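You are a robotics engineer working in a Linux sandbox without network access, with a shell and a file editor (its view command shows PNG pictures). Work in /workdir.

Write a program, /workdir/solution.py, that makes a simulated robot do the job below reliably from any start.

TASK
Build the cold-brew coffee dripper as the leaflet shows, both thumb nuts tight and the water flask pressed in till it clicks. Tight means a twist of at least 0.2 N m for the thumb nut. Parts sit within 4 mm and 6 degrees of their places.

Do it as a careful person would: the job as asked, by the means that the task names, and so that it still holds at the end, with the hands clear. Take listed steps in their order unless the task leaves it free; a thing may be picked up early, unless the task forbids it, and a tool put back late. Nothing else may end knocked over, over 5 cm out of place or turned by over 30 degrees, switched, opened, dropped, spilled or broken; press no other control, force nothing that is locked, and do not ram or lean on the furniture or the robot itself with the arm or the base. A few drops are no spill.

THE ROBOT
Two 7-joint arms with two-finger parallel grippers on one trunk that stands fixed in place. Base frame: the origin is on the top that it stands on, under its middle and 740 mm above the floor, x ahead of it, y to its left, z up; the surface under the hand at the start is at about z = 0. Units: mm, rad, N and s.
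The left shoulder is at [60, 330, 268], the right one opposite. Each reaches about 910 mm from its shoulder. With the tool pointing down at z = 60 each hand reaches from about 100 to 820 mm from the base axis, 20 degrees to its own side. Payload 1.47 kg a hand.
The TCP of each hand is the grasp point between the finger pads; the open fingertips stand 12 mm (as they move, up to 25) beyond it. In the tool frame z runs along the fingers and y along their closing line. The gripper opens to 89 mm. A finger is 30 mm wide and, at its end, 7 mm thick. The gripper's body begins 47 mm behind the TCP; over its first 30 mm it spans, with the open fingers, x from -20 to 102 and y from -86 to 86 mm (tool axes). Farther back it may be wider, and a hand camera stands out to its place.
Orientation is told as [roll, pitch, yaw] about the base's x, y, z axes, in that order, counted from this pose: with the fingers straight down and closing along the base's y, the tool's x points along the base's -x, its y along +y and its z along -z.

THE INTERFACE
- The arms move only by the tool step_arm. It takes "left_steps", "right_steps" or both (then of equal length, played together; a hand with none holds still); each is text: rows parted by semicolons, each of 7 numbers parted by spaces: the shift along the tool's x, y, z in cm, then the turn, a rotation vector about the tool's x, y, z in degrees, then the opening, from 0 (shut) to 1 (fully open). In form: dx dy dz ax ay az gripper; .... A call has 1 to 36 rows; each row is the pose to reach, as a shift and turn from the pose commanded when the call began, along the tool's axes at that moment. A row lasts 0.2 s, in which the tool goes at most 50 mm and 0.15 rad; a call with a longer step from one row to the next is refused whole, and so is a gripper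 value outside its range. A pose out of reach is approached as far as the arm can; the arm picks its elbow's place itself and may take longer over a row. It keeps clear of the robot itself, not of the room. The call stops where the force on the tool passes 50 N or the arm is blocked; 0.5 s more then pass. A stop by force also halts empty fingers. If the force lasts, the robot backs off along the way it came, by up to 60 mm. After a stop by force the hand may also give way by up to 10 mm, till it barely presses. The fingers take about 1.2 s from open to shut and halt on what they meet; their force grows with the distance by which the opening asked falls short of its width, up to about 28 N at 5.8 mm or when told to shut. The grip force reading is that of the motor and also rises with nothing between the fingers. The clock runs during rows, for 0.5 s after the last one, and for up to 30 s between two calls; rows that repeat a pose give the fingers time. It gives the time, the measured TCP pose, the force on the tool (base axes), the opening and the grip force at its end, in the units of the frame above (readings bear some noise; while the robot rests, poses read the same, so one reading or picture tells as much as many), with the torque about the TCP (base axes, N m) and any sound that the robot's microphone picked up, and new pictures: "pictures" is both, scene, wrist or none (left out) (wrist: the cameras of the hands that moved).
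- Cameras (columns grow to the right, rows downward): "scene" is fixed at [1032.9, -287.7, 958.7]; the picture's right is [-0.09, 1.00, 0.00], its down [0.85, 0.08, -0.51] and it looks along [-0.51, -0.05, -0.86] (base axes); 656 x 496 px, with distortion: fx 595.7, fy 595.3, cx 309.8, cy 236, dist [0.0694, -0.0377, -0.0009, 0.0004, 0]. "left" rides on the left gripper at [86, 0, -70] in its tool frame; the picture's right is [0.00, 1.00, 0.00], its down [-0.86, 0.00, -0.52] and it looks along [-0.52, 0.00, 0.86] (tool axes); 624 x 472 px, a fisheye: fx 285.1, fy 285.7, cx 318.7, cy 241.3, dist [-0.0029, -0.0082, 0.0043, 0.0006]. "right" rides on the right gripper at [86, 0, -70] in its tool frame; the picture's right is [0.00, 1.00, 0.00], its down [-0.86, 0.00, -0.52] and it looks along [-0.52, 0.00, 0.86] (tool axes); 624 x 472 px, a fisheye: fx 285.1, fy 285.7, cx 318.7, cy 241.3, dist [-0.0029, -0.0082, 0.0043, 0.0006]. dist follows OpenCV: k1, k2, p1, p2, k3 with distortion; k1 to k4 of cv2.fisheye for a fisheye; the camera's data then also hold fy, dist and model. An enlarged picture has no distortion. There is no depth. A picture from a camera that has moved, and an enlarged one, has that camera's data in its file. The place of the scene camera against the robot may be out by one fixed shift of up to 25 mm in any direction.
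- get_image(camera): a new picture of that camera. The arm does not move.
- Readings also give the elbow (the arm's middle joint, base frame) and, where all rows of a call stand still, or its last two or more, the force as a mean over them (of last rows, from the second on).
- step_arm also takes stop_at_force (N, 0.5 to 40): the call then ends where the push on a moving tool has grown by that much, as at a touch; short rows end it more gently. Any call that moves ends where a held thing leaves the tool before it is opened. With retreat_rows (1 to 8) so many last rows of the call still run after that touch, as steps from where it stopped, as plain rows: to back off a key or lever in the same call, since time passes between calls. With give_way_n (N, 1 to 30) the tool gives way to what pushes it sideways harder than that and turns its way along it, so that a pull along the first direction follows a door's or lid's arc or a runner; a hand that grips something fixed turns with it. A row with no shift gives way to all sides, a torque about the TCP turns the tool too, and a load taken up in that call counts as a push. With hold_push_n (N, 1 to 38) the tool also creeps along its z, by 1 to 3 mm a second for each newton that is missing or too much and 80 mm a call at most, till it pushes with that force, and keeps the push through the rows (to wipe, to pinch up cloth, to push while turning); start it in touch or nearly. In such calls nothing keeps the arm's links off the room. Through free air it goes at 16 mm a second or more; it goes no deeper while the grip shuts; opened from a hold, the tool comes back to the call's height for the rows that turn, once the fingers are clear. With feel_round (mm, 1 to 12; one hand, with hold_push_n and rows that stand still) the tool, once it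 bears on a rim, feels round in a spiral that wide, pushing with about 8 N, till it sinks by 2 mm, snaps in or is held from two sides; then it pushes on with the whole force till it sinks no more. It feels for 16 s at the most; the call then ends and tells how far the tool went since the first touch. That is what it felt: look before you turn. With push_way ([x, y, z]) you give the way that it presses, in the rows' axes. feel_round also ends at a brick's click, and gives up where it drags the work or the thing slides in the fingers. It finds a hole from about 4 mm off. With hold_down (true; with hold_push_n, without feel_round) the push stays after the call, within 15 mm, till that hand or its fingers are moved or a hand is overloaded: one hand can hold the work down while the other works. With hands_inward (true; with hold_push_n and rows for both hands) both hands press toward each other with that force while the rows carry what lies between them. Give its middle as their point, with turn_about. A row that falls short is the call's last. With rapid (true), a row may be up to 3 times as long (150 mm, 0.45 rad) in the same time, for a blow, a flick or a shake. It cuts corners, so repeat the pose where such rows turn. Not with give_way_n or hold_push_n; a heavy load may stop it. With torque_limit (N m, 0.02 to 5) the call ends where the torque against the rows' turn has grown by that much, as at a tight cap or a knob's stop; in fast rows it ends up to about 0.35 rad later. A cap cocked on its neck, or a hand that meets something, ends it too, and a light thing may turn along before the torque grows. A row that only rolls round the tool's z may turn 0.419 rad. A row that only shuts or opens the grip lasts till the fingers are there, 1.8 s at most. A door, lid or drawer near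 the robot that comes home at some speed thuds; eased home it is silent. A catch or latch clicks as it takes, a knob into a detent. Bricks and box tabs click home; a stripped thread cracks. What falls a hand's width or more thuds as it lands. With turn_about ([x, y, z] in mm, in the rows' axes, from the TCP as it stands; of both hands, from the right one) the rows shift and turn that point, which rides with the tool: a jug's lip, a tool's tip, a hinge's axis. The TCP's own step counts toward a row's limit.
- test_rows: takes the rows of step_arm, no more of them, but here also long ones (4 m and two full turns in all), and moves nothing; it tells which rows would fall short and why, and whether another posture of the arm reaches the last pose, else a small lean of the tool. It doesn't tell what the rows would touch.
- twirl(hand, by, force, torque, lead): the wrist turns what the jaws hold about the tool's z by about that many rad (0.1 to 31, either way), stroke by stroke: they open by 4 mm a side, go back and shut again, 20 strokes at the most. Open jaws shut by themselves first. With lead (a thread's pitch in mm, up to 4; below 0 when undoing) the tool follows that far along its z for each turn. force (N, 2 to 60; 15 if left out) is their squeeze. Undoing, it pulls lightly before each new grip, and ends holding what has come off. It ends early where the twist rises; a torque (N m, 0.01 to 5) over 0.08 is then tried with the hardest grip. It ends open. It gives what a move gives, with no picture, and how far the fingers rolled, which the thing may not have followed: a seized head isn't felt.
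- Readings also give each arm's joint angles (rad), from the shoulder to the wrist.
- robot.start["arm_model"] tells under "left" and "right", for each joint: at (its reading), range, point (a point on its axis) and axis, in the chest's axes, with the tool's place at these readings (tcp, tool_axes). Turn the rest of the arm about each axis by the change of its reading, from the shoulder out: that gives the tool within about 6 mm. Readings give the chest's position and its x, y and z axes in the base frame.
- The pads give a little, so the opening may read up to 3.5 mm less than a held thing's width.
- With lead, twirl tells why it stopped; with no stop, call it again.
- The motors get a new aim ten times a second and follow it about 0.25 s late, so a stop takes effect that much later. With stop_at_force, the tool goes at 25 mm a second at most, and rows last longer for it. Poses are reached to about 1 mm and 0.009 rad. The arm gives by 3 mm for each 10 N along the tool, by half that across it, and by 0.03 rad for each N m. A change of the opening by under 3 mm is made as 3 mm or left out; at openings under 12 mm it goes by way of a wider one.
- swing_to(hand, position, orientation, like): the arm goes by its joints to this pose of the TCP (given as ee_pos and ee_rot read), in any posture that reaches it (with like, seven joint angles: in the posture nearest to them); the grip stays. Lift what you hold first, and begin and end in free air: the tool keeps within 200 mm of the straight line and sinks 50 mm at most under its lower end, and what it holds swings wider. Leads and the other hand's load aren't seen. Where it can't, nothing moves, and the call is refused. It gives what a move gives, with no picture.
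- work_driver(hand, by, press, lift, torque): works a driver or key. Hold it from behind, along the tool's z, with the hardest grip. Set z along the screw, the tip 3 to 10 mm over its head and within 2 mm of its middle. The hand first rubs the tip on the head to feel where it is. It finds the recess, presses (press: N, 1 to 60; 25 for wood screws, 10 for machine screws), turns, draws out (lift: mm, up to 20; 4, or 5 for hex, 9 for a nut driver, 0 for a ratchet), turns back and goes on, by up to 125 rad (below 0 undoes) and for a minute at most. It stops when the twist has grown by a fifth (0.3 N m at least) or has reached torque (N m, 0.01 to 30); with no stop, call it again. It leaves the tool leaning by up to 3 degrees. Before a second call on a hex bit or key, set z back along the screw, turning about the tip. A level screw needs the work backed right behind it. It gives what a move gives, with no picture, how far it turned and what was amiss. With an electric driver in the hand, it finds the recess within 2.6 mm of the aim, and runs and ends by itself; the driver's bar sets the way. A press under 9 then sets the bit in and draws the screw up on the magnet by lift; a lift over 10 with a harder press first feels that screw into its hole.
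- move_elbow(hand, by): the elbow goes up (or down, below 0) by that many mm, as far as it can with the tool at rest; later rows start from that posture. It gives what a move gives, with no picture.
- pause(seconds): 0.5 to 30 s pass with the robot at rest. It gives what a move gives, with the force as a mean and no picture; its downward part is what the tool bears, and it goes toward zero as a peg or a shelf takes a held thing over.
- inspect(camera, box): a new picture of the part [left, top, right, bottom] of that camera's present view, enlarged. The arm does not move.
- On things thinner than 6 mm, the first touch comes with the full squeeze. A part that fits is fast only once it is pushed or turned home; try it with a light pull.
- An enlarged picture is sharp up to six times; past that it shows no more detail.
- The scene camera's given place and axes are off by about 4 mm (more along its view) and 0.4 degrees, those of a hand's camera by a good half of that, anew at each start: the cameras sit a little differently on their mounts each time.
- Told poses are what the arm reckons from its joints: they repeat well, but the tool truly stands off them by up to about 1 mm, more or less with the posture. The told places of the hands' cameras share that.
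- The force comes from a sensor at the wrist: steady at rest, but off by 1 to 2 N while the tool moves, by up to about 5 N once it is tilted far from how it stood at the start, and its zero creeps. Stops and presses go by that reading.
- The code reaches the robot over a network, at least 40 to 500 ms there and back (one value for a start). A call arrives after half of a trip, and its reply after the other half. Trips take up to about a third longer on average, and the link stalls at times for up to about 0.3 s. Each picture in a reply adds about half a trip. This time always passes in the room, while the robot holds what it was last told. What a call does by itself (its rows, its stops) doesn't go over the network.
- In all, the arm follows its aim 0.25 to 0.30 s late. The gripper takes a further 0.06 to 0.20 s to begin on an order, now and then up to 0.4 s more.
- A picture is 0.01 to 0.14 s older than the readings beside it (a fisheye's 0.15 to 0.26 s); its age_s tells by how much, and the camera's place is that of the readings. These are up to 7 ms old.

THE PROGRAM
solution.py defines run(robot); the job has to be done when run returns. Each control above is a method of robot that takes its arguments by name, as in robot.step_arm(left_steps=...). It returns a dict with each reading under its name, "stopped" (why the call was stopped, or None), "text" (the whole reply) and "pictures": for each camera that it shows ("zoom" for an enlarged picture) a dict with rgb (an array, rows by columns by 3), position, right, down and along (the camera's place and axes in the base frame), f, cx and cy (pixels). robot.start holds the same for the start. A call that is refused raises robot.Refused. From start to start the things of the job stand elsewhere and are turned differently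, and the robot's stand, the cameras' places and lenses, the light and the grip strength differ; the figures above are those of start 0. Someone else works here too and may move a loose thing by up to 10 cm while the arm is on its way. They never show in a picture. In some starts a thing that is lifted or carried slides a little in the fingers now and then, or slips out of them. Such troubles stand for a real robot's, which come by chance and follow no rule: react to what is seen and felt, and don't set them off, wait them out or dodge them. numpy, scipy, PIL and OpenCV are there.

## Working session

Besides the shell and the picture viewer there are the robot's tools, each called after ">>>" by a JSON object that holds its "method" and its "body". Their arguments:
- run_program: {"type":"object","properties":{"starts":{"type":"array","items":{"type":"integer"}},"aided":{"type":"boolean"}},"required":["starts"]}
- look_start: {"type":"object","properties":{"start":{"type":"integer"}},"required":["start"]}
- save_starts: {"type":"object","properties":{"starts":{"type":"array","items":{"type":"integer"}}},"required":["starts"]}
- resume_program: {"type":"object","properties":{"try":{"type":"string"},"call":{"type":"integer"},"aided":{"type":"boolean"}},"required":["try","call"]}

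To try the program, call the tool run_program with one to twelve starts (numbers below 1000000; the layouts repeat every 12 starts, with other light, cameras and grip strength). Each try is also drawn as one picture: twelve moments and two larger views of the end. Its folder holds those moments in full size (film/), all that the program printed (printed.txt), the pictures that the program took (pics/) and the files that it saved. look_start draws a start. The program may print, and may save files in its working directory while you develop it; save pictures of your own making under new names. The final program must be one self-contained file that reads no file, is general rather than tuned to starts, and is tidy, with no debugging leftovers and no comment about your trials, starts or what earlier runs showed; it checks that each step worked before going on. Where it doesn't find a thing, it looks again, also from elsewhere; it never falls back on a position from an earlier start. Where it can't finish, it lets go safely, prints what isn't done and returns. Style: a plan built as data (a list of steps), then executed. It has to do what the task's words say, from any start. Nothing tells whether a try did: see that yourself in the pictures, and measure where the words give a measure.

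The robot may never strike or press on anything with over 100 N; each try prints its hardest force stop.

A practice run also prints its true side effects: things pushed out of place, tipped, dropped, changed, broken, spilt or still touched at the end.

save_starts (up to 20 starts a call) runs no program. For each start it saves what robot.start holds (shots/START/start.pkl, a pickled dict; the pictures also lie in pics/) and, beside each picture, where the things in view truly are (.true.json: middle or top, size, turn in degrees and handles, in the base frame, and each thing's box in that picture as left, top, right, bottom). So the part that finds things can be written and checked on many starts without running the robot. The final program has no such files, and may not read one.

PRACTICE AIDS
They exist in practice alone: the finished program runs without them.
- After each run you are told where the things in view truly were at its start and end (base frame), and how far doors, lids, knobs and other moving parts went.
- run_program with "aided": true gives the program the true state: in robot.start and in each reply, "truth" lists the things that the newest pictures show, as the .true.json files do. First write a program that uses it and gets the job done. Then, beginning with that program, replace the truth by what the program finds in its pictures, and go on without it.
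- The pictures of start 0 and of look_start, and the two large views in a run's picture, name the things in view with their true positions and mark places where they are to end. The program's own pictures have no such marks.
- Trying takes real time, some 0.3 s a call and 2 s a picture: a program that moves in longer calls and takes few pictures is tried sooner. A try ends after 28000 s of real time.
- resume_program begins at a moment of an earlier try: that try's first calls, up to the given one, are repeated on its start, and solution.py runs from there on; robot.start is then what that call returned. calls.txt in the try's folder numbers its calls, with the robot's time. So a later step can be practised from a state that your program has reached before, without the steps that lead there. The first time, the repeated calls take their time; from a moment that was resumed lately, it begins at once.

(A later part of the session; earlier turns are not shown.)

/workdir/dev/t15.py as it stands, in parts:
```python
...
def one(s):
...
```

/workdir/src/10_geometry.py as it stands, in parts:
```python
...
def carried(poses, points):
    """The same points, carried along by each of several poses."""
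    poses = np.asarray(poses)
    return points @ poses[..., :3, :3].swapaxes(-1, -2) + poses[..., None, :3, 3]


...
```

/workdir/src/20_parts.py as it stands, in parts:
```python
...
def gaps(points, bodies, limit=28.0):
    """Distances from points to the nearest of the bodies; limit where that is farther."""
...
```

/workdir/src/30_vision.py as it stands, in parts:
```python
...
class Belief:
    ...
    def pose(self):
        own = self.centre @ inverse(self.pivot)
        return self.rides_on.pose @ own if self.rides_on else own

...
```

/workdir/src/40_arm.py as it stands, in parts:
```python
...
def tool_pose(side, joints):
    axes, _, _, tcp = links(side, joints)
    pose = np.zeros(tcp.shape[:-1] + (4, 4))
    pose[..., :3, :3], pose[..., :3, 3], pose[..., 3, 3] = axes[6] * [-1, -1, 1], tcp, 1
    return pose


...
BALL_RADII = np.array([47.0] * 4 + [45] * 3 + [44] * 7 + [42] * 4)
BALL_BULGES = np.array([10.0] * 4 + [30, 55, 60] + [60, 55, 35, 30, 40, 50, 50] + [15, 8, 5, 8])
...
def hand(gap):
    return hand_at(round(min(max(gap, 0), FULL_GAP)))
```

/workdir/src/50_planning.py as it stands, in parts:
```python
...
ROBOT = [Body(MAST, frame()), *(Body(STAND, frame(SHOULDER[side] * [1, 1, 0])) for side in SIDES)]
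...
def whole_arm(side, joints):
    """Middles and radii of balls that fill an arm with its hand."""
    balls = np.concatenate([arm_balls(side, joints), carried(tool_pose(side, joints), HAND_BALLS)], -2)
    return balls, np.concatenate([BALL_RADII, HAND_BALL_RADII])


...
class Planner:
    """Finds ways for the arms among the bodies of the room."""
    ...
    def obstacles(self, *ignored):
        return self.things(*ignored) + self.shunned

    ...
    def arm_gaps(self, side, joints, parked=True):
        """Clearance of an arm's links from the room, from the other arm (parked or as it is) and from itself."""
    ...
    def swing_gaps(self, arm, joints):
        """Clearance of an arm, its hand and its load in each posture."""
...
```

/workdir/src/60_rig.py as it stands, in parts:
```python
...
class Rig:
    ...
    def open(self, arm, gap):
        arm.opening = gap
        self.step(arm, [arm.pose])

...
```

```bash
cd /workdir; cat src/70_scout*; cat dev/t15.py dev/fake.py dev/log.py
```

```text
# ---------------------------------------------------------------- looking

SURE = 0.5          # share of a part's edges that agree where it truly is
CERTAIN = 0.65      # share that another thing doesn't reach
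LIKELY = 0.33       # merit of a match that is worth a closer look
PLAYS = (1.2, 3, 7, 3, 3, 7, 7)


def with_axis_across(grip, kind):
    """A grip as flat pads leave it: the part's axis midway between them, a flat side on each."""
    middle = Z * np.mean(kind.grip[:2])
    axes = turn_onto(grip[:3, 2], unit(grip[:3, 2] * [1, 0, 1])) @ grip[:3, :3]
    if kind.folds == 4:
        axes = axes @ spin(2, -wrap(4 * np.arctan2(axes[1, 0], axes[1, 1])) / 4)
    return frame(to_world(grip, middle) * [1, 0, 1] - axes @ middle, axes)


def grip_belief(arm, play):
    """Where a held part may be, if it can have slid by play (mm)."""
    kind, closing = arm.held.kind, unit(arm.grip[1, :3] * [1, 1, 0])
    pivot = frame(Z * np.mean(kind.grip[:2]), np.array([np.cross(closing, Z), closing, Z]).T)
    return Belief(arm.held.pose, (play, 0.5, play), (0.012, play / 30, play / 30 if kind.folds == 2 else 0.012), pivot)


def loose_belief(kind, pose, play, rise):
    """Where a part at rest may be, if it can be off by play sideways and by rise upwards (mm)."""
    return Belief(pose, (play, play, rise), (rise / 30, rise / 30, play / 30), frame(kind.shape.middle, pose[:3, :3].T))


def flat_belief(pose, play):
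    return Belief(pose, (play, play, 1), (0.003, 0.003, play / 150))


def yaw_of(direction):
    return np.arctan2(direction[1], direction[0])


def levelled(pose):
    return frame(pose[:3, 3], spin(2, yaw_of(pose[:3, 0])))


def around(body, margin):
    """Points that enclose a body with a margin."""
    skin = body.shape.skin(body.shape.reach / 8)
    return to_world(body.pose, skin + margin * unit(skin - body.shape.middle))


class Scout:
    """Keeps track of things that are near where they are thought to be."""

    def __init__(self, rig):
        self.rig, self.planner, self.bodies = rig, rig.planner, rig.planner.bodies

    def one(self, kind):
        return next(body for body in self.bodies if body.kind is kind)

    def dripper(self):
        return [body for body in self.bodies if body.home is not None]

    def blinds(self, *ignored):
        return as_blinds([body for body in self.bodies if body not in ignored and body.kind not in (TABLE, BOARD)])

    def aim(self, arm, point, distance, rise, bearing, ignored=()):
        """Aims an empty hand's camera at a point, from a direction in degrees; tells whether it could."""
        self.rig.withdraw(arm, FULL_GAP)
        joints = self.planner.vantage(arm, point, distance, np.radians(rise), np.radians(bearing), ignored)
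        if joints is None:
            return False
        try:
            self.rig.swing(arm, joints)
        except NoWay:
            return False
        return True

    def lookout(self, point, distance, rise, bearing, ignored=()):
        """Aims the camera of whichever empty hand can at a point; gives that arm, or None."""
        for arm in self.rig.arms.values():
            if arm.held or not arm.calibrated and self.planner.vantage(
                    arm, point, distance, np.radians(rise), np.radians(bearing), ignored) is None:
                continue
            self.prepare(arm)
            if self.aim(arm, point, distance, rise, bearing, ignored):
                return arm
        return None

    def calibrate(self, arm, play):
        """Finds how a hand's camera truly sits, from views of the plinth, which may be off by play (mm)."""
        plinth, views = self.one(PLINTH), []
        for rise, bearing in ((80, 180), (55, 225), (55, 135), (55, 45), (55, -45)):
            if self.aim(arm, plinth.middle, max(290, self.height() + 120), rise, bearing, self.dripper()):
                views.append(self.rig.close_up(arm.side, around(plinth, play)))
        belief, correction = flat_belief(plinth.pose, play), Belief(np.eye(4), 3, 0.007)
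        agreement = fit([(plinth.shape, belief)], views, self.blinds(plinth), (2 * play, 7, 5, 3, 2, 1.2, 0.8, 0.6),
                        [0.3] * len(views), correction)
        LOG.keep([(plinth.shape, belief)], play); LOG.fit(views, agreement); LOG.say("cal", correction.departure, belief.pose[:3, 3])  #DEV
        if agreement < CERTAIN:
            raise Astray(plinth, "isn't where it seemed")
        self.rig.corrections[arm.side] = self.rig.corrections[arm.side] @ correction.pose
        self.move_dripper(belief.pose)
        arm.calibrated = True

    def tune(self, camera, views):
        """Takes the tone of the board as a camera's grey."""
        grid = list(itertools.product(range(-360, 361, 15), range(-160, 161, 15), [BOARD_TOP]))
        points = to_world(self.one(BOARD).pose, grid)
        samples = [view.sample(tones(view, 0.8), view.project(points[view.shows(points)])) for view in views]
        self.rig.greys[camera] = np.median(np.vstack(samples), 0)
        for view in views:
            view.grey = self.rig.greys[camera]
        colour_map.cache_clear()

    def prepare(self, arm):
        if not arm.calibrated:
            self.calibrate(arm, 2)
            self.tune(arm.side, [self.rig.picture(arm.side)])

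    def height(self):
        return max(to_world(part.pose, part.shape.corners)[:, 2].max() for part in self.dripper())

    def move_dripper(self, pose):
        for part in self.dripper():
            part.pose = levelled(pose) @ part.home

    def measure(self, body, views, poses, plays):
        """How well a part agrees with the views, and where, when it is fitted from the best of some first poses."""
        finds = []
        for k, start in enumerate(poses):
            def items(play):
                return [(body.shape, loose_belief(body.kind, start, play, play if len(views) > 1 else 0.8))]

            agreement, (pose,) = best_fit(items, views, self.blinds(body), (3,) if k else plays)
            doubt = unrest(body.kind, pose, self.planner.things(body)) * (len(views) > 1) + 0.03 * bool(k)
            finds.append((agreement / body.kind.clarity - doubt, pose))
            LOG.hush = True  #DEV
        LOG.hush = False; len(poses) > 1 and LOG.say("   alikes", np.array([m for m, p in finds]))  #DEV
        return max(finds, key=merit_of)

    def track(self, view, body):
        """Measures a part that isn't held; tells whether it was seen."""
        poses = [body.pose, *(look_alikes(POST, body.pose) if body.kind is POST else ())]
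        merit, pose = self.measure(body, [view], poses, PLAYS)
        if merit > SURE:
            body.pose = pose
        return merit > SURE

    def track_held(self, view, arm):
        """Measures how a part lies in the hand; tells whether it was seen."""
        body = arm.held
        agreement, (pose,) = best_fit(lambda play: [(body.shape, grip_belief(arm, play))], [view],
                                      self.blinds(body), (*PLAYS, 12, 12, 12))
        if agreement > SURE * body.kind.clarity:
            arm.hold(body, pose)
        return agreement > SURE * body.kind.clarity

    def track_dripper(self, views, near, plays=PLAYS):
        """Measures the dripper near a point: it may sway as a whole, and each part in its play."""
        parts = self.dripper()

        def items(play):
            motion = Belief(np.eye(4), play, play / 250, frame(near))
            return [(part.shape, Belief(part.pose, *part.kind.play, rides_on=motion)) for part in parts]

        agreement, poses = best_fit(items, views, self.blinds(*parts), plays)
        if agreement > SURE:
            for part, pose in zip(parts, poses):
                part.pose = pose
        return agreement > SURE

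    def close_views(self, body):
        """Enlarged views of a part from unlike sides."""
        middle, views = body.middle, []
        facing = np.degrees(yaw_of(SHOULDER["right"] - middle))
        for rise, bearing in ((50, 55), (50, -55), (50, 180), (85, 0)):
            arm = self.lookout(middle, 170 + body.shape.reach, rise, facing + bearing, [body])
            if arm:
                views.append(self.rig.close_up(arm.side, around(body, 18)))
                if angle_between(views[0].eye - middle, views[-1].eye - middle) > 0.6:
                    break
        return views

    def examine(self, body):
        """Looks closely whether a loose part is about where it seems, and puts its pose right; gives the views."""
        for _ in range(2):
            views, middle = self.close_views(body), body.middle
            merit, pose = self.measure(body, views, [body.pose, *look_alikes(body.kind, body.pose)], (3,))
            if merit < 0.82:
                other = recognise(body.kind, views, middle, [known for known in self.bodies if known is not body])[1]
                if other is not None:
                    merit, pose = max((merit, pose), self.measure(body, views, [other], (3,)), key=merit_of)
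            if merit > SURE:
                body.pose = pose
            if np.linalg.norm(body.middle - middle) < 15:
                break
        return views if merit > CERTAIN else []


class Searcher(Scout):
    """Finds things whose place isn't known."""

    def find_plinth(self, views, known, spots):
        poll = Poll(views, self.one(BOARD).pose, (480, 280), [], heights=(25, 45))
        merit, pose = max([(0, None), *(recognise(PLINTH, views, spot, known)
                                        for spot in [*spots, *poll.spots(PLINTH, known, 3)])], key=merit_of)
        LOG.say("plinth", merit, pose)  #DEV
        return pose if merit > SURE else None

    def overview(self):
        """Finds the board, the leaflet and the plinth from high above."""
        for control in (self.rig.withdraw, self.rig.park):
            for side in SIDES[::-1]:
                control(self.rig.arms[side])
        arm, scene, fresh = self.rig.arms["right"], self.rig.picture("scene"), []
        for reach, bearings in ((420, (-45, 5, 55)), (620, (65, 25, -15))):
            fresh += [self.rig.picture(arm.side) for bearing in bearings
                      if self.aim(arm, SHOULDER[arm.side] * [1, 1, 0] + reach * heading(np.radians(bearing)),
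                                  520, 75, bearing + 180)]
            LOG.views("over", [scene, *fresh])  #DEV
            poll = Poll([scene, *fresh], frame((400, 0, 0)), (600, 950), [], 12, np.arange(BOARD_TOP, 300, 36))
            self.bodies[1:] = [Body(BOARD, poll.sheet(BOARD)[1])]
            self.tune("scene", [scene])
            self.tune(arm.side, fresh)
            merit, pose = poll.sheet(LEAFLET)
            self.bodies.append(Body(LEAFLET, pose))
            LOG.say("sheets", merit, *[(b.kind.name, b.pose[:3, 3], round(np.degrees(yaw_of(b.pose[:3, 0])))) for b in self.bodies[1:]])  #DEV
            pose = self.find_plinth(fresh, self.bodies, [])
            if merit > 0.4 and pose is not None:
                self.bodies.append(Body(PLINTH, pose, np.eye(4)))
                return
        raise Setback("the board, the plinth and the leaflet weren't all found")

    def tour(self, stations, distance=320):
        """Wide views of (point, rise, bearing) stations."""
        arms = (self.lookout(point, distance, rise, bearing, self.bodies) for point, rise, bearing in stations)
        return [self.rig.picture(arm.side) for arm in arms if arm]

    def rounds(self):
        """Stations from which the whole board shows, and others that show it and the table round it differently."""
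        board = self.one(BOARD).pose
        yaw = np.degrees(yaw_of(board[:3, 0]))
        return [[(to_world(board, (u, v, 20)), rise, yaw + bearing) for v, rise, bearing in sides for u in spots]
                for spots, sides in (((-280, -90, 100, 290), ((-70, 80, 90), (70, 55, -90), (0, 55, 90))),
                                     ((-330, -110, 110, 330), ((-170, 60, 0), (170, 60, 180), (0, 45, 45))),
                                     ((-420, -140, 140, 420), ((-230, 80, -90), (230, 80, 90), (0, 70, -135))))]

    def settle_board(self, views):
        """Puts the board, the table and the leaflet right, and adds the board's fixtures."""
        for body in (self.one(BOARD), self.one(LEAFLET)):
            belief = flat_belief(body.pose, 15)
            agreement = fit([(body.shape, belief)], views, self.blinds(body), (30, 20, 12, 8, 5, 3))
            LOG.say(body.kind.name, agreement, belief.pose[:3, 3], np.degrees(np.arctan2(belief.pose[1, 0], belief.pose[0, 0])))  #DEV
            body.pose = levelled(belief.pose)
        pose = self.one(TABLE).pose = self.one(BOARD).pose
        pose[2, 3] = self.one(PLINTH).pose[2, 3] - BOARD_TOP
        self.bodies.append(Body(FIXTURES, max(
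            (pose, pose @ frame(axes=spin(2, np.pi))),
            key=lambda pose: fit([(FIXTURES.shape, flat_belief(pose, 1))], views, self.blinds(), (3, 2, 1.5)))))

    def confirm(self, kind, poses):
        """Adds a part at the first of the poses where a close look shows one; tells whether it did."""
        for pose in poses:
            body, found = Body(kind, pose), False
            self.bodies.append(body)
            try:
                found = self.examine(body)
            finally:
                if not found:
                    self.bodies.remove(body)
            if found:
                return True
        return False

    def gather(self, kinds, views, poll, doubt=0):
        """Adds the parts of these kinds that show in the views; gives the kinds that don't.

        With more doubt, more and poorer matches are looked at.
        """
        LOG.views("tour", views)  #DEV
        missing = []
        for kind in kinds:
            finds = []
            for spot in poll.spots(kind, self.bodies, 5 + 2 * doubt):
                finds.append(recognise(kind, views, spot, self.bodies))
                if finds[-1][0] > 0.9 * kind.clarity:
                    break
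            finds.sort(key=merit_of, reverse=True)
            LOG.say("gather", kind.name, *[(round(m, 2), Body(kind, p).middle.round()) for m, p in finds if p is not None])  #DEV
            if not self.confirm(kind, [pose for merit, pose in finds[:3 + doubt] if merit > LIKELY / (1 + doubt)]):
                missing.append(kind)
        return missing

    def search(self, kinds, views):
        """Tours the table round after round till parts of all these kinds are found."""
        for doubt, stations in enumerate(self.rounds()):
            views = views + self.tour(stations)
            if not any(body.kind is FIXTURES for body in self.bodies):
                self.settle_board(views)
            poll = Poll(views, self.one(BOARD).pose, (560, 380), [self.one(LEAFLET)])
            kinds = self.gather(kinds, views, poll, doubt)
            if not kinds:
                return
        raise Setback("can't find the " + ", the ".join(kind.name for kind in kinds))

    def survey(self, kinds):
        """Finds all that stands on the table."""
        self.bodies[:] = [Body(TABLE, frame())]
        with self.planner.shunning(HAZE, frame()):
            self.overview()
        with self.planner.shunning(CROWD, self.one(BOARD).pose):
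            self.calibrate(self.rig.arms["right"], 6)
            self.search(kinds, [])

    def seek(self, kind, poses, near):
        """Finds a part that has gone astray: at one of some poses, else near a point, else anywhere."""
        with self.planner.shunning(CROWD, self.one(BOARD).pose):
            if not self.confirm(kind, poses):
                views = self.tour([(near * [1, 1, 0] + 20 * Z, 55, bearing) for bearing in (45, 135, 225, 315)])
                poll = Poll(views, frame(near * [1, 1, 0]), (150, 150), [self.one(LEAFLET)],
                            heights=np.arange(10, self.height() + 50, 16))
                if self.gather([kind], views, poll):
                    self.search([kind], views)

    def seek_dripper(self):
        """Finds the dripper again, which may have been moved."""
        plinth, height = self.one(PLINTH), self.height()
        with self.planner.shunning(HAZE, frame(Z * (height - HAZE.shape.box[1, 2]))):
            views = self.tour([(plinth.middle, 60, bearing) for bearing in (45, 135, 225, 315)], height + 220)
        pose = self.find_plinth(views, [body for body in self.bodies if body.home is None], [plinth.middle])
        if pose is None:
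            raise Setback("can't find the plinth")
        self.move_dripper(pose @ frame(axes=spin(2, np.pi * (pose[:3, 0] @ plinth.pose[:3, 0] < 0))))
        self.calibrate(next(arm for arm in self.rig.arms.values() if not arm.held), 4)


"""dry run of the executor on a kinematic fake, vision stubbed"""
import v,sv,fake,os
from sv import *
exec(open('log.py').read(),v.__dict__); LOG=v.LOG; LOG.save=lambda:None
REF=L('ref.pkl')
def one(s):
    LOG.lines.clear(); t0=time.time()
    class F(fake.Fake):
        def step_arm(f,**k):
            r=super().step_arm(**k); side='left' if 'left_steps' in k else 'right'; a=b.rig.arms[side]
            r['stopped']=None; r['text']='heard: snap' if k.get('stop_at_force')==32 else ''
            if r[side+'_finger_gap']==0:
                r[side+'_finger_gap']=min([x for x in b.bodies if x.kind.grip],key=lambda x:np.linalg.norm(to_world(x.pose,Z*np.mean(x.kind.grip[:2]))-a.pose[:3,3])).kind.grip[2]
            return r
        def twirl(f,**k): return dict(f.r,stopped='the twist at the wrist rose to the torque asked for')
    robot=F(s); robot.r.update(stopped=None,text=''); b=Builder(robot,PLAN)
    def survey(kinds):
        ref=[Body(BYNAME[n],p) for n,p,a in REF[s]]; board=[x for x in ref if x.kind is BOARD][0]
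        b.bodies[:]=[Body(TABLE,board.pose),*ref]
        if not any(x.kind is FIXTURES for x in ref): b.bodies.append(Body(FIXTURES,board.pose))
        if not any(x.kind is LEAFLET for x in ref): b.bodies.append(Body(LEAFLET,frame((348,-666,0),spin(2,np.radians(140)))))
        b.scout.one(PLINTH).home=np.eye(4)
        for a in b.rig.arms.values(): a.calibrated=True
    b.scout.survey=survey
    for n in ('track','track_held','track_dripper','examine'): setattr(b.scout,n,lambda *a:True)
    b.scout.seek=lambda kind,poses,near:b.bodies.append(Body(kind,poses[0]))
    b.rig.close_up=lambda *a:1
    def descend(arm,seat,gate):
        st=next((x for x in PLAN if x not in b.done)); rest=getattr(st,'rest',0) if gate else (-2 if arm.held.tilt>1 else 0)
        b.rig.step(arm,[shifted(arm.pose,(rest-height_over(arm,seat))*Z)])
    b.hands.descend=descend
    left=b.carry_out()
    sw=[l for l in LOG.lines if 'swing_to' in l]
    return f"{s} left {len(left)} swings {len(sw)} left-arm {sum('swing_to l' in l for l in sw)} {time.time()-t0:.0f}s relays {sum(l.startswith('RELAY') for l in LOG.lines)} "+' | '.join(l[:400] for l in LOG.lines if l.startswith(('SETBACK','NOWAY')))
if __name__=='__main__':
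    from multiprocessing import Pool
    for r in Pool(2).imap(one,[int(a) for a in sys.argv[1:]]): print(r)
"""kinematic stand-in for the robot, to shake out code"""
from v import *
import json,time
class Fake:
    class Refused(Exception): pass
    def __init__(s,n):
        s.start=L(f'/workdir/shots/{n}/start.pkl'); s.start['truth']=json.load(open(f'/workdir/shots/{n}/pics/000_scene.true.json'))['things']
        s.r=dict(s.start); s.n=0
    def swing_to(s,hand,position,orientation,like):
        s.r[hand+'_ee_pos']=position; s.r[hand+'_ee_rot']=orientation; s.r[hand+'_joint angles']=like; s.n+=1; s.r['time']+=1; return s.r
    def pause(s,seconds): return s.r
    def get_image(s,camera): return s.r
    def inspect(s,camera,box): return {'pictures':{'zoom':s.r['pictures'][camera]}}
    def step_arm(s,**k):
        side='left' if 'left_steps' in k else 'right'; row=np.array(k[side+'_steps'].split(';')[-1].split(),float)
        p=frame(s.r[side+'_ee_pos'],Rotation.from_euler('xyz',s.r[side+'_ee_rot']).as_matrix()@POINTING_DOWN); g=p@frame(row[:3]*10,turn(np.radians(row[3:6])))
        q=follow(side,np.array(s.r[side+'_joint angles']),straight(p,g))
        s.r[side+'_ee_pos']=g[:3,3]; s.r[side+'_ee_rot']=Rotation.from_matrix(g[:3,:3]@POINTING_DOWN).as_euler('xyz')
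        if q is not None: s.r[side+'_joint angles']=q[-1]
        s.r[side+'_finger_gap']=row[6]*88.9; return s.r
    def twirl(s,**k): return s.r
import pickle,time as _time,traceback,sys
np.set_printoptions(precision=2,suppress=True,linewidth=200)
class Log:
    def __init__(s): s.fits=[]; s.lines=[]; s.n=0; s.t=0; s.vs={}; s.rig=None; s.hush=False
    def call(s,control,args,reply):
        s.n+=1; s.t=reply['time']
        side=args.get('hand') or ('left' if 'left_steps' in args else 'right')
        if control!='pause': s.lines.append(f"   [{s.n}] t{s.t:.0f} {control} {side[0]} { {k:(v if k[-5:]!='steps' else v.count(';')+1) for k,v in args.items() if k not in ('hand','like','position','orientation','push_way')} } -> {reply[side+'_ee_pos']} F{reply[side+'_contact_force']} g{reply[side+'_finger_gap']} {(reply['stopped'] or '').split('; the commanded')[0]} {[l for l in reply['text'].splitlines() if not l.startswith(('left','right','time','chest','stopped','fingers r')) or l.startswith('fingers r')] or ''}")
    def pic(s): s.n+=1
    def say(s,*a):
        s.lines.append(' '.join(('%.2f'%x if isinstance(x,(float,np.floating)) else str(x)) for x in a).replace('np.float64','').replace('array','').replace('\n',' '))
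    def keep(s,items,play): s.items,s.play=items,play
    def pack(s,v):
        if not hasattr(v,'packed'): v.packed=cv2.imencode('.jpg',v.rgb,[1,96])[1]
        return dict(png=v.packed,f=v.focal,c=v.centre,model=v.model,dist=v.dist,camera=v.camera,grey=v.grey,arms=getattr(v,'arms',None),cam=getattr(v,'cam',None))
    def views(s,tag,views):
        if s.rig: s.vs.setdefault(tag,[]).append(dict(views=[s.pack(v) for v in views],bodies=[(b.kind.name,b.pose) for b in s.rig.planner.bodies]))
    def fit(s,views,ag):
        if not s.rig or s.hush: return
        f=sys._getframe(1); tag=f.f_code.co_name
        while tag in ('best_fit','measure'): f=f.f_back; tag=f.f_code.co_name
        names={id(k.shape):k.name for k in globals().values() if isinstance(k,Kind)}
        b=s.items[0][1]; b=b.rides_on or b
        s.say(f'  fit#{len(s.fits)}',tag,names.get(id(s.items[0][0])),f'| {ag:.2f} p{s.play} {b.departure[:3].round(1)} {np.degrees(b.departure[3:]).round(1)}')
        s.fits.append(dict(tag=tag,views=[s.pack(v) for v in views],
            items=[(names.get(id(sh)),b.pose,b.prior@inverse(b.pivot),b.stiffness,b.pivot) for sh,b in s.items],ag=[ag],arms={k:(a.pose,a.joints,a.gap) for k,a in s.rig.arms.items()},bodies=[(b.kind.name,b.pose) for b in s.rig.planner.bodies]))
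    def save(s):
        open('log.txt','w').write('\n'.join(s.lines)); pickle.dump(s.fits,open('fits.pkl','wb')); pickle.dump(s.vs,open('views.pkl','wb'))
LOG=Log()
```

```bash
cd /workdir; sed -n 128,175p src/80_work.py; cat src/30_vision*
```

```text
                if not self.put_down(arm, seats):
                    raise Setback(f"there is no way to set the {body.kind.name} down")
                return True
        return False


# ---------------------------------------------------------------- the steps


@dataclass
class Survey:
    """Finds the board, the leaflet, the plinth and the loose parts."""
    kinds: tuple
    title = "find the parts"
    action = "survey"


@dataclass
class Fit:
    """Sets a part on its hosts, with its foot at a place in the frame of each."""
    part: str
    kind: Kind
    hosts: tuple
    place: tuple
    entry: float        # how far above its place the part begins to be guided
    gate: float         # how far above its place the guide gets tight
    rest: float = 0.0   # how far above its place it comes to rest by itself
    action = "install"

    @property
    def title(self):
        return f"set in the {self.part}"


@dataclass
class Tighten:
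    """Turns a nut till it takes a twist (N m)."""
    part: str
    torque: float
    title: str
    action = "tighten"


@dataclass
class Press:
    """Presses a part down by its rim, harder each time (N), till it clicks."""
    part: str
    forces: tuple
# ---------------------------------------------------------------- pictures

TONES = np.log(np.arange(256, dtype=np.float32) + 20)
EDGE_SLOPE = 0.02       # change of tone per pixel at which an edge begins to count
EDGE_SWELL = 0.15       # how far (mm) all of a part's outline may seem moved outwards or inwards


def told_pose(picture):
    axes = np.array([picture["right"], picture["down"], picture["along"]]).T
    return frame(picture["position"], Rotation.from_matrix(axes).as_matrix())


class View:
    """A picture with the pose of its camera (axes: right, down, along).

    Blinds are (shape, pose, margin) of what stood in the way; grey is the tone of the parts board in this camera.
    """

    def __init__(self, picture, camera, blinds=(), grey=None):
        self.rgb, self.camera, self.blinds, self.grey = picture["rgb"], camera, list(blinds), grey
        self.focal = np.array([picture["f"], picture.get("fy", picture["f"])])
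        self.centre = np.array([picture["cx"], picture["cy"]])
        self.model, self.dist = picture.get("model"), picture.get("dist")

    @property
    def eye(self):
        return self.camera[:3, 3]

    def project(self, points):
        p = to_local(self.camera, points)
        off, depth = np.hypot(p[..., 0], p[..., 1]) + 1e-9, np.maximum(p[..., 2], 1e-3)
        if self.model == "fisheye":
            angle = np.arctan2(off, p[..., 2])
            scale = angle * np.polyval([*self.dist[::-1], 1], np.minimum(angle, 1.4) ** 2) / off
        elif self.model:
            scale = np.polyval([self.dist[1], self.dist[0], 1], np.minimum(off / depth, 1) ** 2) / depth
        else:
            scale = 1 / depth
        return p[..., :2] * scale[..., None] * self.focal + self.centre

    def contains(self, pixels, border=3):
        size = np.array(self.rgb.shape[1::-1])
        inside = np.all((pixels > border) & (pixels < size - 1 - border), -1)
        if self.model == "fisheye":
            inside &= np.linalg.norm(pixels - self.centre, axis=-1) < 300 - border
        return inside

    def shows(self, points, others=()):
        """Which points lie in the picture, covered neither by the hand nor by other bodies."""
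        seen = self.contains(self.project(points))
        for shape, pose, margin in [*self.blinds, *others]:
            if seen.any():
                seen[seen] = ~shape.hides(to_local(pose, points[seen]), to_local(pose, self.eye), margin)
        return seen

    def sample(self, image, pixels):
        flat = np.clip(pixels, -9, 9999).reshape(-1, 2).astype(np.float32)
        rows = np.resize(flat, (len(flat) // 1000 + 1, 1000, 2))
        values = cv2.remap(image, rows, None, cv2.INTER_LINEAR, borderMode=cv2.BORDER_REPLICATE)
        return values.reshape(-1, *image.shape[2:])[:len(flat)].reshape(pixels.shape[:-1] + image.shape[2:])

    def smooth(self, sigma):
        return cv2.GaussianBlur(cv2.LUT(self.rgb, TONES), (0, 0), sigma)

    def cover(self, bodies):
        """A map of the pixels that the hulls of some bodies take."""
        mask = np.zeros(self.rgb.shape[:2], np.uint8)
        for body in bodies:
            pixels = self.project(to_world(body.pose, body.shape.skin(body.shape.reach / 8)))
            cv2.fillConvexPoly(mask, cv2.convexHull(np.clip(pixels, -2e3, 2e3).astype(np.int32)), 1)
        return cv2.dilate(mask, np.ones((5, 5)))

    def match_edges(self, points, tangents, reach):
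        """Looks for an edge across each model edge, within reach (mm).

        Gives the direction in space in which each point would have to move, how far (mm),
        the size of a pixel there (mm) and how distinct the edge is (0 to 1).
        """
        rays = unit(points - self.eye)
        normals = unit(np.cross(tangents, rays))
        pixels = self.project(points)
        ahead = unit(self.project(points + 0.1 * tangents) - pixels)
        across = np.stack([-ahead[:, 1], ahead[:, 0]], 1)
        gain = np.sum((self.project(points + 0.1 * normals) - pixels) * across, 1) / 0.1
        gain = np.where(np.abs(gain) < 1e-3, 1e-3, gain)
        span = max(2.5, reach * np.median(np.abs(gain)))
        stride = max(0.5, span / 14)
        steps = np.arange(-np.ceil(span / stride) - 3, np.ceil(span / stride) + 4) * stride
        image = self.smooth(0.8 if stride < 1 else 1.4 if stride < 2 else 2.4)
        grid = pixels[:, None] + steps[None, :, None] * across[:, None]
        strips = [self.sample(image, grid + k * max(1.5, stride) * ahead[:, None]) for k in (-2, -1, 0, 1, 2)]
        slopes = np.diff(np.mean(strips, 0), axis=1)
        slopes = np.linalg.norm(slopes[:, 1:] + slopes[:, :-1], axis=2) / (2 * stride) * max(1, stride)
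        inner, offsets = slopes[:, 1:-1], steps[2:-2]
        peak = (inner >= slopes[:, :-2]) & (inner > slopes[:, 2:])
        distinct = inner ** 2 / (inner ** 2 + EDGE_SLOPE ** 2)
        best = np.argmax(peak * distinct * inner ** 0.25 * np.exp(-(offsets / span) ** 2), 1)
        row = np.arange(len(points))
        left, mid, right = (slopes[row, best + k] for k in range(3))
        found = offsets[best] + stride * np.clip((left - right) / (2 * (left + right - 2 * mid) - 1e-9), -0.5, 0.5)
        usable = peak[row, best] & (np.abs(np.sum(tangents * rays, 1)) < 0.97)
        return normals, found / gain, 1 / np.abs(gain), distinct[row, best] * usable


def visible_edges(shape, pose, view, others, spacing):
    points, tangents = shape.edges(to_local(pose, view.eye), spacing)
    seen = view.shows(to_world(pose, points), others)
    return points[seen], tangents[seen]


def as_blinds(bodies):
    return [(body.shape, body.pose, 1.0) for body in bodies]


class Belief:
    """A pose to be fitted, and how far (mm, rad) it may be off along and about the axes of a pivot frame.

    A belief may ride on another one, which then stands for a motion of the room.
    """

    def __init__(self, pose, shift, twist, pivot=None, rides_on=None):
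        self.pivot, self.rides_on = np.eye(4) if pivot is None else pivot, rides_on
        self.prior = self.centre = pose @ self.pivot
        self.stiffness = np.concatenate([np.broadcast_to(shift, 3), np.broadcast_to(twist, 3)]) ** -2.0

    @property
    def pose(self):
        own = self.centre @ inverse(self.pivot)
        return self.rides_on.pose @ own if self.rides_on else own

    @property
    def departure(self):
        change = inverse(self.prior) @ self.centre
        return np.concatenate([change[:3, 3], turn_vector(change[:3, :3])])

    def nudge(self, step):
        self.centre = self.centre @ frame(step[:3], turn(step[3:]))

    def sway(self, points, normals):
        return sway(self.pose @ self.pivot, points, normals)


def sway(pose, points, normals):
    """How far points move along their normals as a frame shifts along and turns about its axes."""
    normals = normals @ pose[:3, :3]
    return np.hstack([normals, np.cross(to_local(pose, points), normals)])


def fit(items, views, others, reaches, slack=(), correction=None):
    """Moves the beliefs of (shape, belief) items till their edges lie on those of the views.

    Gives the share of their edges that agree. Slack is how far (mm) each view's camera may be off, and
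    correction a belief about the mount that they share; the views are then corrected too.
    """
    plain = [view.camera for view in views]
    slips = [Belief(np.eye(4), play, 1e-4) for play in slack]
    beliefs = [*(belief for _, belief in items), *(belief.rides_on for _, belief in items), correction, *slips]
    beliefs = [belief for belief in dict.fromkeys(beliefs) if belief]
    stiffness = np.concatenate([*(belief.stiffness for belief in beliefs), np.full(len(items), EDGE_SWELL ** -2)])
    for reach in reaches:
        rows = []
        for (i, (shape, belief)), (k, view) in itertools.product(enumerate(items), enumerate(views)):
            pose, cover = belief.pose, [*others, *((s, b.pose, 0.5) for s, b in items if b is not belief)]
            edges, tangents = visible_edges(shape, pose, view, cover, np.clip(shape.reach / 60, 1.2, 5))
            if len(edges) < 8:
                continue
            points = to_world(pose, edges)
            normals, offsets, pixel, distinct = view.match_edges(points, tangents @ pose[:3, :3].T, reach)
            sways = {b: b.sway(points, normals) for b in (belief, belief.rides_on) if b}
            sways.update({b: -sway(view.camera, points, normals) for b in (correction, *slips[k:k + 1])})
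            swell = shape.distance(edges + normals @ pose[:3, :3]) - shape.distance(edges - normals @ pose[:3, :3])
            jacobian = np.hstack([*(sways.get(b, np.zeros((len(points), 6))) for b in beliefs),
                                  np.outer(np.clip(swell, -1, 1), np.arange(len(items)) == i)])
            trust = distinct * min(1, 150 / len(points)) / (0.1 ** 2 + (0.7 * pixel) ** 2)
            rows.append((jacobian, offsets, pixel, distinct, trust))
        if not rows:
            return 0.0
        jacobian, offsets, pixel, distinct, trust = (np.concatenate(column) for column in zip(*rows))
        pull = stiffness * np.concatenate([*(belief.departure for belief in beliefs), np.zeros(len(items))])
        step = np.zeros(len(stiffness))
        for k in range(8):
            scale = np.maximum(np.hypot(0.5 * pixel, 0.12), reach / 2 * 0.8 ** k)
            weights = trust / (1 + ((offsets - jacobian @ step) / scale) ** 2) ** 2
            step = np.linalg.solve(jacobian.T @ (jacobian * weights[:, None]) + np.diag(stiffness),
                                   jacobian.T @ (weights * offsets) - pull)
        for belief, part in zip(beliefs, step[:-len(items)].reshape(-1, 6)):
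            belief.nudge(part)
        for view, camera, slip in zip(views, plain, slips):
            view.camera = camera @ (correction.pose if correction else np.eye(4)) @ slip.pose
    return np.sum(distinct * (np.abs(offsets - jacobian @ step) < np.hypot(0.8 * pixel, 0.3))) / (len(pixel) + 10)


def best_fit(items_with, views, others, plays):
    """Fits items with more and more play (mm) till they agree well; gives the best agreement, and their poses.

    A play that comes again is tried from another first pose.
    """
    best, random = None, np.random.default_rng(0)
    for k, play in enumerate(plays):
        items = items_with(play)
        if play in plays[:k]:
            belief = items[0][1].rides_on or items[0][1]
            belief.nudge(random.normal(0, 1.2, 6) / np.sqrt(belief.stiffness))
        wide = [reach for reach in (2.5 * play, 1.8 * play, 1.2 * play, 0.7 * play) if reach > 3]
        agreement = fit(items, [copy.copy(view) for view in views] if len(views) > 1 else views, others,
                        (*wide, 3, 2, 1.2, 0.8, 0.5), [0.3] * len(views) if len(views) > 1 else ())
        if not best or agreement > best[0] + 0.04:
            best = agreement, [belief.pose for _, belief in items]
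            LOG.keep(items, play)  #DEV
        if agreement > 0.8:
            break
    LOG.fit(views, best[0])  #DEV
    return best
```

```bash
cd /workdir; cat src/33_finding*; cat dev/v.py dev/sub.py | head -80
```

```text
# ---------------------------------------------------------------- finding things

USUAL_GREY = np.array([0.155, -0.02, 4.45])     # warmth, redness and brightness of the parts board
COLOURS = {                                     # their ranges against the board's, and how softly these end
    "grey": [((-0.25, 0.17), (-0.12, 0.12), (-1, 0.7))],
    "paper": [((-0.08, 0.16), (-0.08, 0.1), (0.1, 2))],
    "beech": [((0.32, 0.62), (-0.07, 0.06), (-0.7, 2))],
    "walnut": [((0.26, 0.9), (0.075, 1), (-3, 0))],
    "brass": [((0.56, 9), (-9, 0.02), (-3, 2)), ((0.05, 9), (-9, -0.03), (0.55, 2))],
    "green": [((-0.12, 0.42), (-0.3, -0.04), (-0.6, 0.3))],
    "blue": [((-9, -0.09), (-1, 0.03), (-1, 0.4)), ((-9, 0.1), (-0.06, -0.015), (-0.8, -0.25))],
    "coffee": [((0.03, 0.4), (0.03, 0.4), (-1.5, -0.5))],
    "steel": [((-0.15, 0.1), (-0.05, 0.08), (0, 2))],
}
COLOUR_SOFTNESS = (0.02, 0.012, 0.05)


def tones(view, sigma):
    """Warmth, redness and brightness of each pixel."""
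    logs = np.log(np.maximum(np.exp(view.smooth(sigma)) - 16, 1))
    return logs @ np.float32([[0.55, 0.83, 1 / 3], [0.28, -1.38, 1 / 3], [-0.83, 0.55, 1 / 3]])


def colour_map(view, colour):
    """How well each pixel has a colour, from 0 to 1."""
    tone = tones(view, 0.8 if view.model else 1.4) - np.float32(USUAL_GREY if colour == "grey" else view.grey)
    likeness = np.max([np.prod([np.clip(0.5 + np.minimum(tone[..., k] - low, high - tone[..., k]) / (2 * soft), 0, 1)
                                for k, ((low, high), soft) in enumerate(zip(box, COLOUR_SOFTNESS))], 0)
                       for box in COLOURS[colour]], 0)
    if colour == "steel":
        scale = view.focal[0] / np.linalg.norm(view.eye - [*view.eye[:2] / 2, 0])
        around = cv2.medianBlur(np.clip(tone[..., 2] * 100 + 128, 0, 255).astype(np.uint8), int(25 * scale) * 2 + 1)
        likeness *= np.clip((tone[..., 2] * 100 + 128 - around - 5) / 6, 0, 1)
        likeness = cv2.morphologyEx(likeness, cv2.MORPH_CLOSE, np.ones((int(4 * scale) + 1,) * 2))
    return likeness.astype(np.float32)


def sharpness(view, points):
    """How much a view tells about places: it falls with the size of a pixel there."""
    return 1 / (0.8 + np.linalg.norm(points - view.eye, axis=-1) / view.focal[0]) ** 2


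class Poll:
    """A grid of places over the table, and where they show in the views."""

    def __init__(self, views, area, reach, known, step=7.0, heights=(10, 25, 42, 60)):
        self.step, self.heights = step, heights
        lines = [np.arange(-half, half + 1, step) for half in reach]
        self.places = to_world(area, np.stack(np.meshgrid(*lines, heights, indexing="ij"), -1))
        self.ballots = []
        for view in views:
            seen = view.shows(self.places.reshape(-1, 3), as_blinds(known)).reshape(self.places.shape[:-1])
            self.ballots.append((view, view.project(self.places[seen]), seen, sharpness(view, self.places[seen])))

    def votes(self, colour, alike=()):
        """The weight of the views that show a colour at each place, and of all that show no alike body there."""
        votes, voters = np.zeros((2, *self.places.shape[:-1]))
        for view, pixels, seen, weights in self.ballots:
            weights = weights * (1 - view.sample(view.cover(alike), pixels))
            votes[seen] += weights * view.sample(colour_map(view, colour), pixels)
            voters[seen] += weights
        return votes, voters

    def sheet(self, kind):
        """The merit and the pose of the best match of a thing's big face."""
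        corner, along, across = SHEETS[kind]
        votes, voters = self.votes(kind.colour)
        votes = (2 * votes - 0.8 * voters) / (voters + 0.05)
        u, v = np.meshgrid(*(np.arange(-45, side + 45, 7) / side for side in np.linalg.norm([along, across], axis=1)))
        points = corner + u.reshape(-1, 1) * along + v.reshape(-1, 1) * across
        inside = (np.maximum(np.abs(u - 0.5), np.abs(v - 0.5)) < 0.5).ravel()
        weights = np.where(inside, 1 / inside.sum(), -0.6 / (~inside).sum()) * (points[:, 2] > 0)
        levels = np.argmin(np.abs(points[:, 2:] - self.heights), 1)
        half, best = int((kind.shape.reach + 70) / self.step), (-np.inf, None)
        for axes in spin(2, np.radians(np.arange(0, 360 / kind.folds, 3))):
            cells = np.round(points @ axes[:2].T / self.step).astype(int) + half
            stencil = np.zeros((2 * half + 1, 2 * half + 1, len(self.heights)))
            np.add.at(stencil, (*cells.T, levels), weights)
            merits = sum(cv2.filter2D(votes[..., k], -1, stencil[..., k], borderType=cv2.BORDER_CONSTANT)
                         for k in set(levels))
            if merits.max() > best[0]:
                best = merits.max(), frame(self.places[..., 0, :].reshape(-1, 3)[np.argmax(merits)] * [1, 1, 0], axes)
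        return best

    def spots(self, kind, known, count):
        """The places with most of a kind's colour that no known body accounts for."""
        votes, voters = self.votes(kind.colour, [body for body in known if body.kind.colour in (kind.colour, "paper")])
        votes = (votes / (voters + 0.15)) ** 2
        size = np.sort(kind.shape.box[1] - kind.shape.box[0])[1] / self.step
        taken = gaps(self.places, [body for body in known if body.kind.colour != "grey"], 9) < 7
        near, far = (ndimage.gaussian_filter(votes * ~taken, (size * s, size * s, 0)) for s in (0.3, 1.0))
        votes = near - 0.8 * far
        peaks = votes == ndimage.maximum_filter(votes, (int(size) + 3, int(size) + 3, 7))
        order = np.argsort(-votes[peaks])[:count]
        return [place for place, vote in zip(self.places[peaks][order], votes[peaks][order])
                if vote > 0.12 * votes.max()]


class Patch:
    """The edges, sorted by direction, and the colour that a view shows on a plane that faces it."""

    def __init__(self, view, kind, middle, cell, known):
        along = unit(middle - view.eye)
        self.camera = frame(view.eye, turn_onto(Z, along))
        self.zoom = np.linalg.norm(middle - view.eye) / cell
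        self.half = int(kind.shape.reach * 1.25 / cell) + 16
        steps = np.arange(-self.half, self.half + 1) * cell
        plane = middle + steps[:, None, None] * self.camera[:3, 1] + steps[:, None] * self.camera[:3, 0]
        pixels = view.project(plane)
        density = view.focal[0] / self.zoom
        tone = view.sample(view.smooth(max(0.7, round(density) / 2)), pixels)
        front = (view.eye + (plane - view.eye) * (1 - min(kind.shape.reach, 40) / cell / self.zoom)).reshape(-1, 3)
        seen = view.shows(front, as_blinds(known)).reshape(plane.shape[:-1])
        down, right = np.gradient(tone, axis=(0, 1))
        slopes = np.array([np.linalg.norm(right * np.cos(a) + down * np.sin(a), axis=2)
                           for a in np.arange(8) * np.pi / 8])
        least = 1.2 * EDGE_SLOPE * min(density, 1.3)
        edges = slopes ** 2 / (slopes ** 2 + least ** 2) * (slopes / (slopes.max(0) + 1e-6)) ** 4
        edges = ndimage.gaussian_filter(edges, (0, 0.7, 0.7))
        self.edges = ((edges - 0.8 * ndimage.gaussian_filter(edges, (0, 4, 4))) * seen).ravel()
        self.colour = np.where(seen, view.sample(colour_map(view, kind.colour), pixels), 0.4).ravel()
        self.weight = sharpness(view, middle) * seen[self.half // 2:-self.half // 2, self.half // 2:-self.half // 2].mean()

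    def cells(self, points):
        p = to_local(self.camera, points)
        return p[:, :2] / np.maximum(p[:, 2:], 1) * self.zoom

    def index(self, cells, limit):
        cells = np.clip(np.round(cells), -limit, limit).astype(int)
        return cells[:, 1] * (2 * self.half + 1) + cells[:, 0]

    def scores(self, kind, pose, shifts):
        """How well a part at pose, moved by each of the shifts, matches."""
        eye = unit(to_local(pose, self.camera[:3, 3]) - kind.shape.centroid)
        bearing = np.arctan2(eye[1], eye[0])
        if not kind.folds:
            pose, bearing = pose @ frame(axes=spin(2, bearing)), 0
        grain = 0.2 if kind.folds else 0.07
        points, tangents, skin = sketch(kind, round(bearing / grain) * grain, round(np.arcsin(eye[2]) / grain) * grain)
        middle = to_world(pose, kind.shape.centroid)
        moves = self.index(self.cells(middle + shifts), 14)[:, None] + len(self.colour) // 2
        cells = self.cells(to_world(pose, points))
        run = self.cells(to_world(pose, points + tangents)) - cells
        bins = np.round(np.arctan2(run[:, 0], -run[:, 1]) / np.pi * 8).astype(int) % 8
        edges = self.edges[moves + self.index(cells, self.half - 14) + bins * len(self.colour)].mean(1)
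        colour = self.colour[moves + self.index(self.cells(to_world(pose, skin)), self.half - 14)].mean(1)
        return self.weight * (edges + 0.3 * colour)


@functools.cache
def sketch(kind, bearing, rise):
    """A few of a kind's edges as seen from one direction, and a few points within it."""
    shape = kind.shape
    points, tangents = shape.edges(shape.centroid + heading(bearing, rise) * (250 + 3 * shape.reach), shape.reach / 20)
    some = np.linspace(0, len(points) - 1, 100).astype(int)
    skin = shape.skin(shape.reach / 8)
    skin = skin[np.random.default_rng(0).integers(len(skin), size=50)]
    return points[some], tangents[some], skin + 0.1 * (shape.centroid - skin)


@functools.cache
def attitudes(kind):
    """The ways in which a thing may be turned where it lies."""
    if not kind.folds:
        k = np.arange(300)
        return np.array([turn_onto(Z, heading(a, b)) for a, b in zip(k * 2.39996, np.arcsin(1 - k / 149.5))])
    pitches = np.radians([90, 78, 102, 66, 114] if kind is POST else [0])
    yaws = np.radians(np.arange(0, 180 if kind.folds == 2 else 360, 4))
    return np.array([spin(2, yaw) @ spin(1, pitch) for yaw in yaws for pitch in pitches])


def best_views(views, middle, known, count):
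    """The sharpest views of a place that see it from unlike sides."""
    views = [view for view in views if view.shows(middle[None] + [0, 0, 15], as_blinds(known))[0]]
    merits = np.array([sharpness(view, middle) for view in views])
    chosen = []
    while len(chosen) < min(count, len(views)):
        chosen.append(views[np.argmax(merits)])
        merits *= [min(1, angle_between(view.eye - middle, chosen[-1].eye - middle) / 0.7) for view in views]
    return chosen


def guesses(kind, views, middle, known, count):
    """The unlike poses near a place at which a kind matches the views best."""
    step, turns = max(2.5, kind.shape.reach / 25), attitudes(kind)
    steps = np.arange(-4, 5) * step
    shifts = np.array(list(itertools.product(steps, steps, steps[1:-1] if kind.grip else [0])))
    for _ in range(5):
        patches = [Patch(view, kind, middle, step / 2, known) for view in views]
        poses = [frame(middle - axes @ kind.shape.centroid, axes) for axes in turns]
        scores = np.array([sum(patch.scores(kind, pose, shifts) for patch in patches) for pose in poses])
        shift = shifts[np.argmax(scores.max(0))]
        if np.abs(shift).max() < 3.5 * step:
            break
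        middle = middle + shift
    merits, found = scores.max(1), []
    for _ in range(count):
        best = np.argmax(merits)
        found.append(shifted(poses[best], shifts[np.argmax(scores[best])]))
        axis = 0 if kind.folds in (1, 2) else 2
        merits[angle_between(turns[:, :, axis], turns[best, :, axis]) < 0.45] = -np.inf
    return found


def colour_share(kind, pose, views, known):
    """How much of a part has its colour in the views."""
    skin = to_world(pose, sketch(kind, 0, 0)[2])
    samples = [view.sample(colour_map(view, kind.colour), view.project(skin[view.shows(skin, as_blinds(known))]))
               for view in views]
    return np.concatenate([[0], *samples]).mean()


def look_alikes(kind, pose):
    """Poses with much the same outline: a post that is slid along itself, a round part that is turned end for end."""
    if kind is POST:
        return [pose @ frame(Z * slide) for slide in range(-105, 106, 15) if slide]
    return [] if kind.folds else [pose @ frame(Z * sum(kind.grip[:2]), spin(0, np.pi))]


def unrest(kind, pose, known):
    """What speaks against a pose at which a part floats, or sinks into something."""
    gap = gaps(to_world(pose, kind.shape.skin(kind.shape.reach / 8)), known).min()
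    return 0.04 * max(0, abs(gap) - 1.5) + 0.08 * max(0, -3 - gap)


def recognise(kind, views, middle, known):
    """The merit and the pose of the best match of a kind near a place."""
    standing = [body for body in known if body.kind not in (BOARD, TABLE)]
    if not kind.grip:
        middle = np.array([*middle[:2], kind.shape.centroid[2] + BOARD_TOP])
    views, size = best_views(views, middle, standing, 4), max(1, kind.shape.reach / 60)

    def refined(pose):
        belief = Belief(pose, (10, 10, 10 if kind.grip else 1), (0.2 if kind.grip else 0.003,) * 2 + (0.2,),
                        frame(kind.shape.middle))
        agreement = fit([(kind.shape, belief)], views, as_blinds(standing), (4 * size, 2.5 * size, 1.5 * size, 1.5))
        return (agreement + 0.4 * colour_share(kind, belief.pose, views, standing)
                - (unrest(kind, belief.pose, known) if kind.grip else 0), belief.pose)

    if not views:
        return 0.0, None
    best = max(map(refined, guesses(kind, views, middle, standing, 1 if kind.folds else 3)), key=merit_of)
    return max([best, *map(refined, look_alikes(kind, best[1]))], key=merit_of)


def merit_of(find):
    return find[0]


import sys,glob,pickle
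from PIL import Image, ImageDraw
exec(''.join(open(f).read() for f in sorted(glob.glob('/workdir/src/*.py'))))
np.set_printoptions(precision=3,suppress=True,linewidth=160)
def L(f): return pickle.load(open(f,'rb'))
def told(p): return frame(p['position'],Rotation.from_matrix(np.array([p['right'],p['down'],p['along']]).T).as_matrix())
def draw(view,bodies,spacing=1.5,scale=1,gain=1.3,others=()):
    im=np.clip(view.rgb*gain,0,255).astype('u1')
    if scale!=1: im=cv2.resize(im,None,fx=scale,fy=scale,interpolation=cv2.INTER_CUBIC)
    for k,(s,p) in enumerate(bodies):
        pts,_=visible_edges(s,p,view,others,spacing)
        for u in (view.project(to_world(p,pts))+.5)*scale-.5:
            cv2.circle(im,tuple(int(round(a*16)) for a in u),10,[(255,0,0),(0,255,0),(0,255,255),(255,0,255)][k%4],-1,cv2.LINE_AA,4)
    return im
def tile(ims,cols,out='/workdir/pics/m.png',size=None):
    if size: ims=[cv2.resize(i,(size,int(size*i.shape[0]/i.shape[1])),interpolation=cv2.INTER_AREA) for i in ims]
    h=max(i.shape[0] for i in ims);w=max(i.shape[1] for i in ims)
    W=np.zeros((h*((len(ims)+cols-1)//cols),w*min(cols,len(ims)),3),'u1')
    for k,i in enumerate(ims): W[k//cols*h:k//cols*h+i.shape[0],k%cols*w:k%cols*w+i.shape[1]]=i
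    Image.fromarray(W).save(out)
def sub(f,a,b,n=1):
    f='/workdir/'+f; s=open(f).read(); assert a in s,(f,a); open(f,'w').write(s.replace(a,b,n))
```

```bash
cd /workdir/dev; cat > t22.py <<'EOF'
import t15
from t15 import *
orig=Planner.route
class Stop(BaseException): pass
def route(self,arm,goal,direct=True):
    r=orig(self,arm,goal,direct)
    if r is None:
        print('from',arm.joints,'to',goal,'held',arm.held and arm.held.kind.name,'gap',arm.gap)
        print('pose',arm.pose[:3,3],arm.pose[:3,2],tool_pose(arm.side,goal)[:3,3],tool_pose(arm.side,goal)[:3,2])
        path=np.linspace(arm.joints,goal,12)
        print('swing',self.swing_gaps(arm,path).round())
        print('arm',self.arm_gaps(arm.side,path,False).round())
        poses=tool_pose(arm.side,path)
        for b in self.obstacles():
            g=gaps(carried(poses,hand(arm.gap).points[::3]),[b]).min(-1)-4
            balls,radii=whole_arm(arm.side,path); n=len(BALL_RADII)
            a=np.min(gaps(balls[...,:n,:],[b],135)-BALL_RADII-BALL_BULGES,-1)
            if g.min()<20 or (a.min()<5 and b not in ROBOT): print(b.kind.name,g.round(),a.round())
        pickle.dump((arm.joints,goal),open('/tmp/nw.pkl','wb'))
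        raise Stop
    return r
Planner.route=route
try: print(one(int(sys.argv[1])))
except Stop: pass
EOF
time python3 t22.py 2
```

```text
from [ 0.37  0.72  0.04  1.45 -0.41  2.04 -0.35] to [ 1.85 -0.34  0.52  2.78 -0.4   1.24 -0.59] held None gap 84.00161
pose [ 458.26 -271.19  153.88] [-0.64 -0.64 -0.42] [  14.36 -130.49  116.51] [ 0.7  -0.   -0.71]
swing [ 24.  24.  24.  24.  24.  24.  24. -21. -42. -22.  -7.  24.]
arm [ 23.  23.  23.  23.  23.  23.   6. -39. -60. -31.  23.  23.]
mast [ 24.  24.  24.  24.  24.  24.  24.  -5. -22. -22.  -7.  24.] [  30.   30.   30.   30.   30.   30.  -14.  -81. -102.  -48.   15.   30.]
real	0m7.372s
user	0m7.303s
sys	0m0.205s
```

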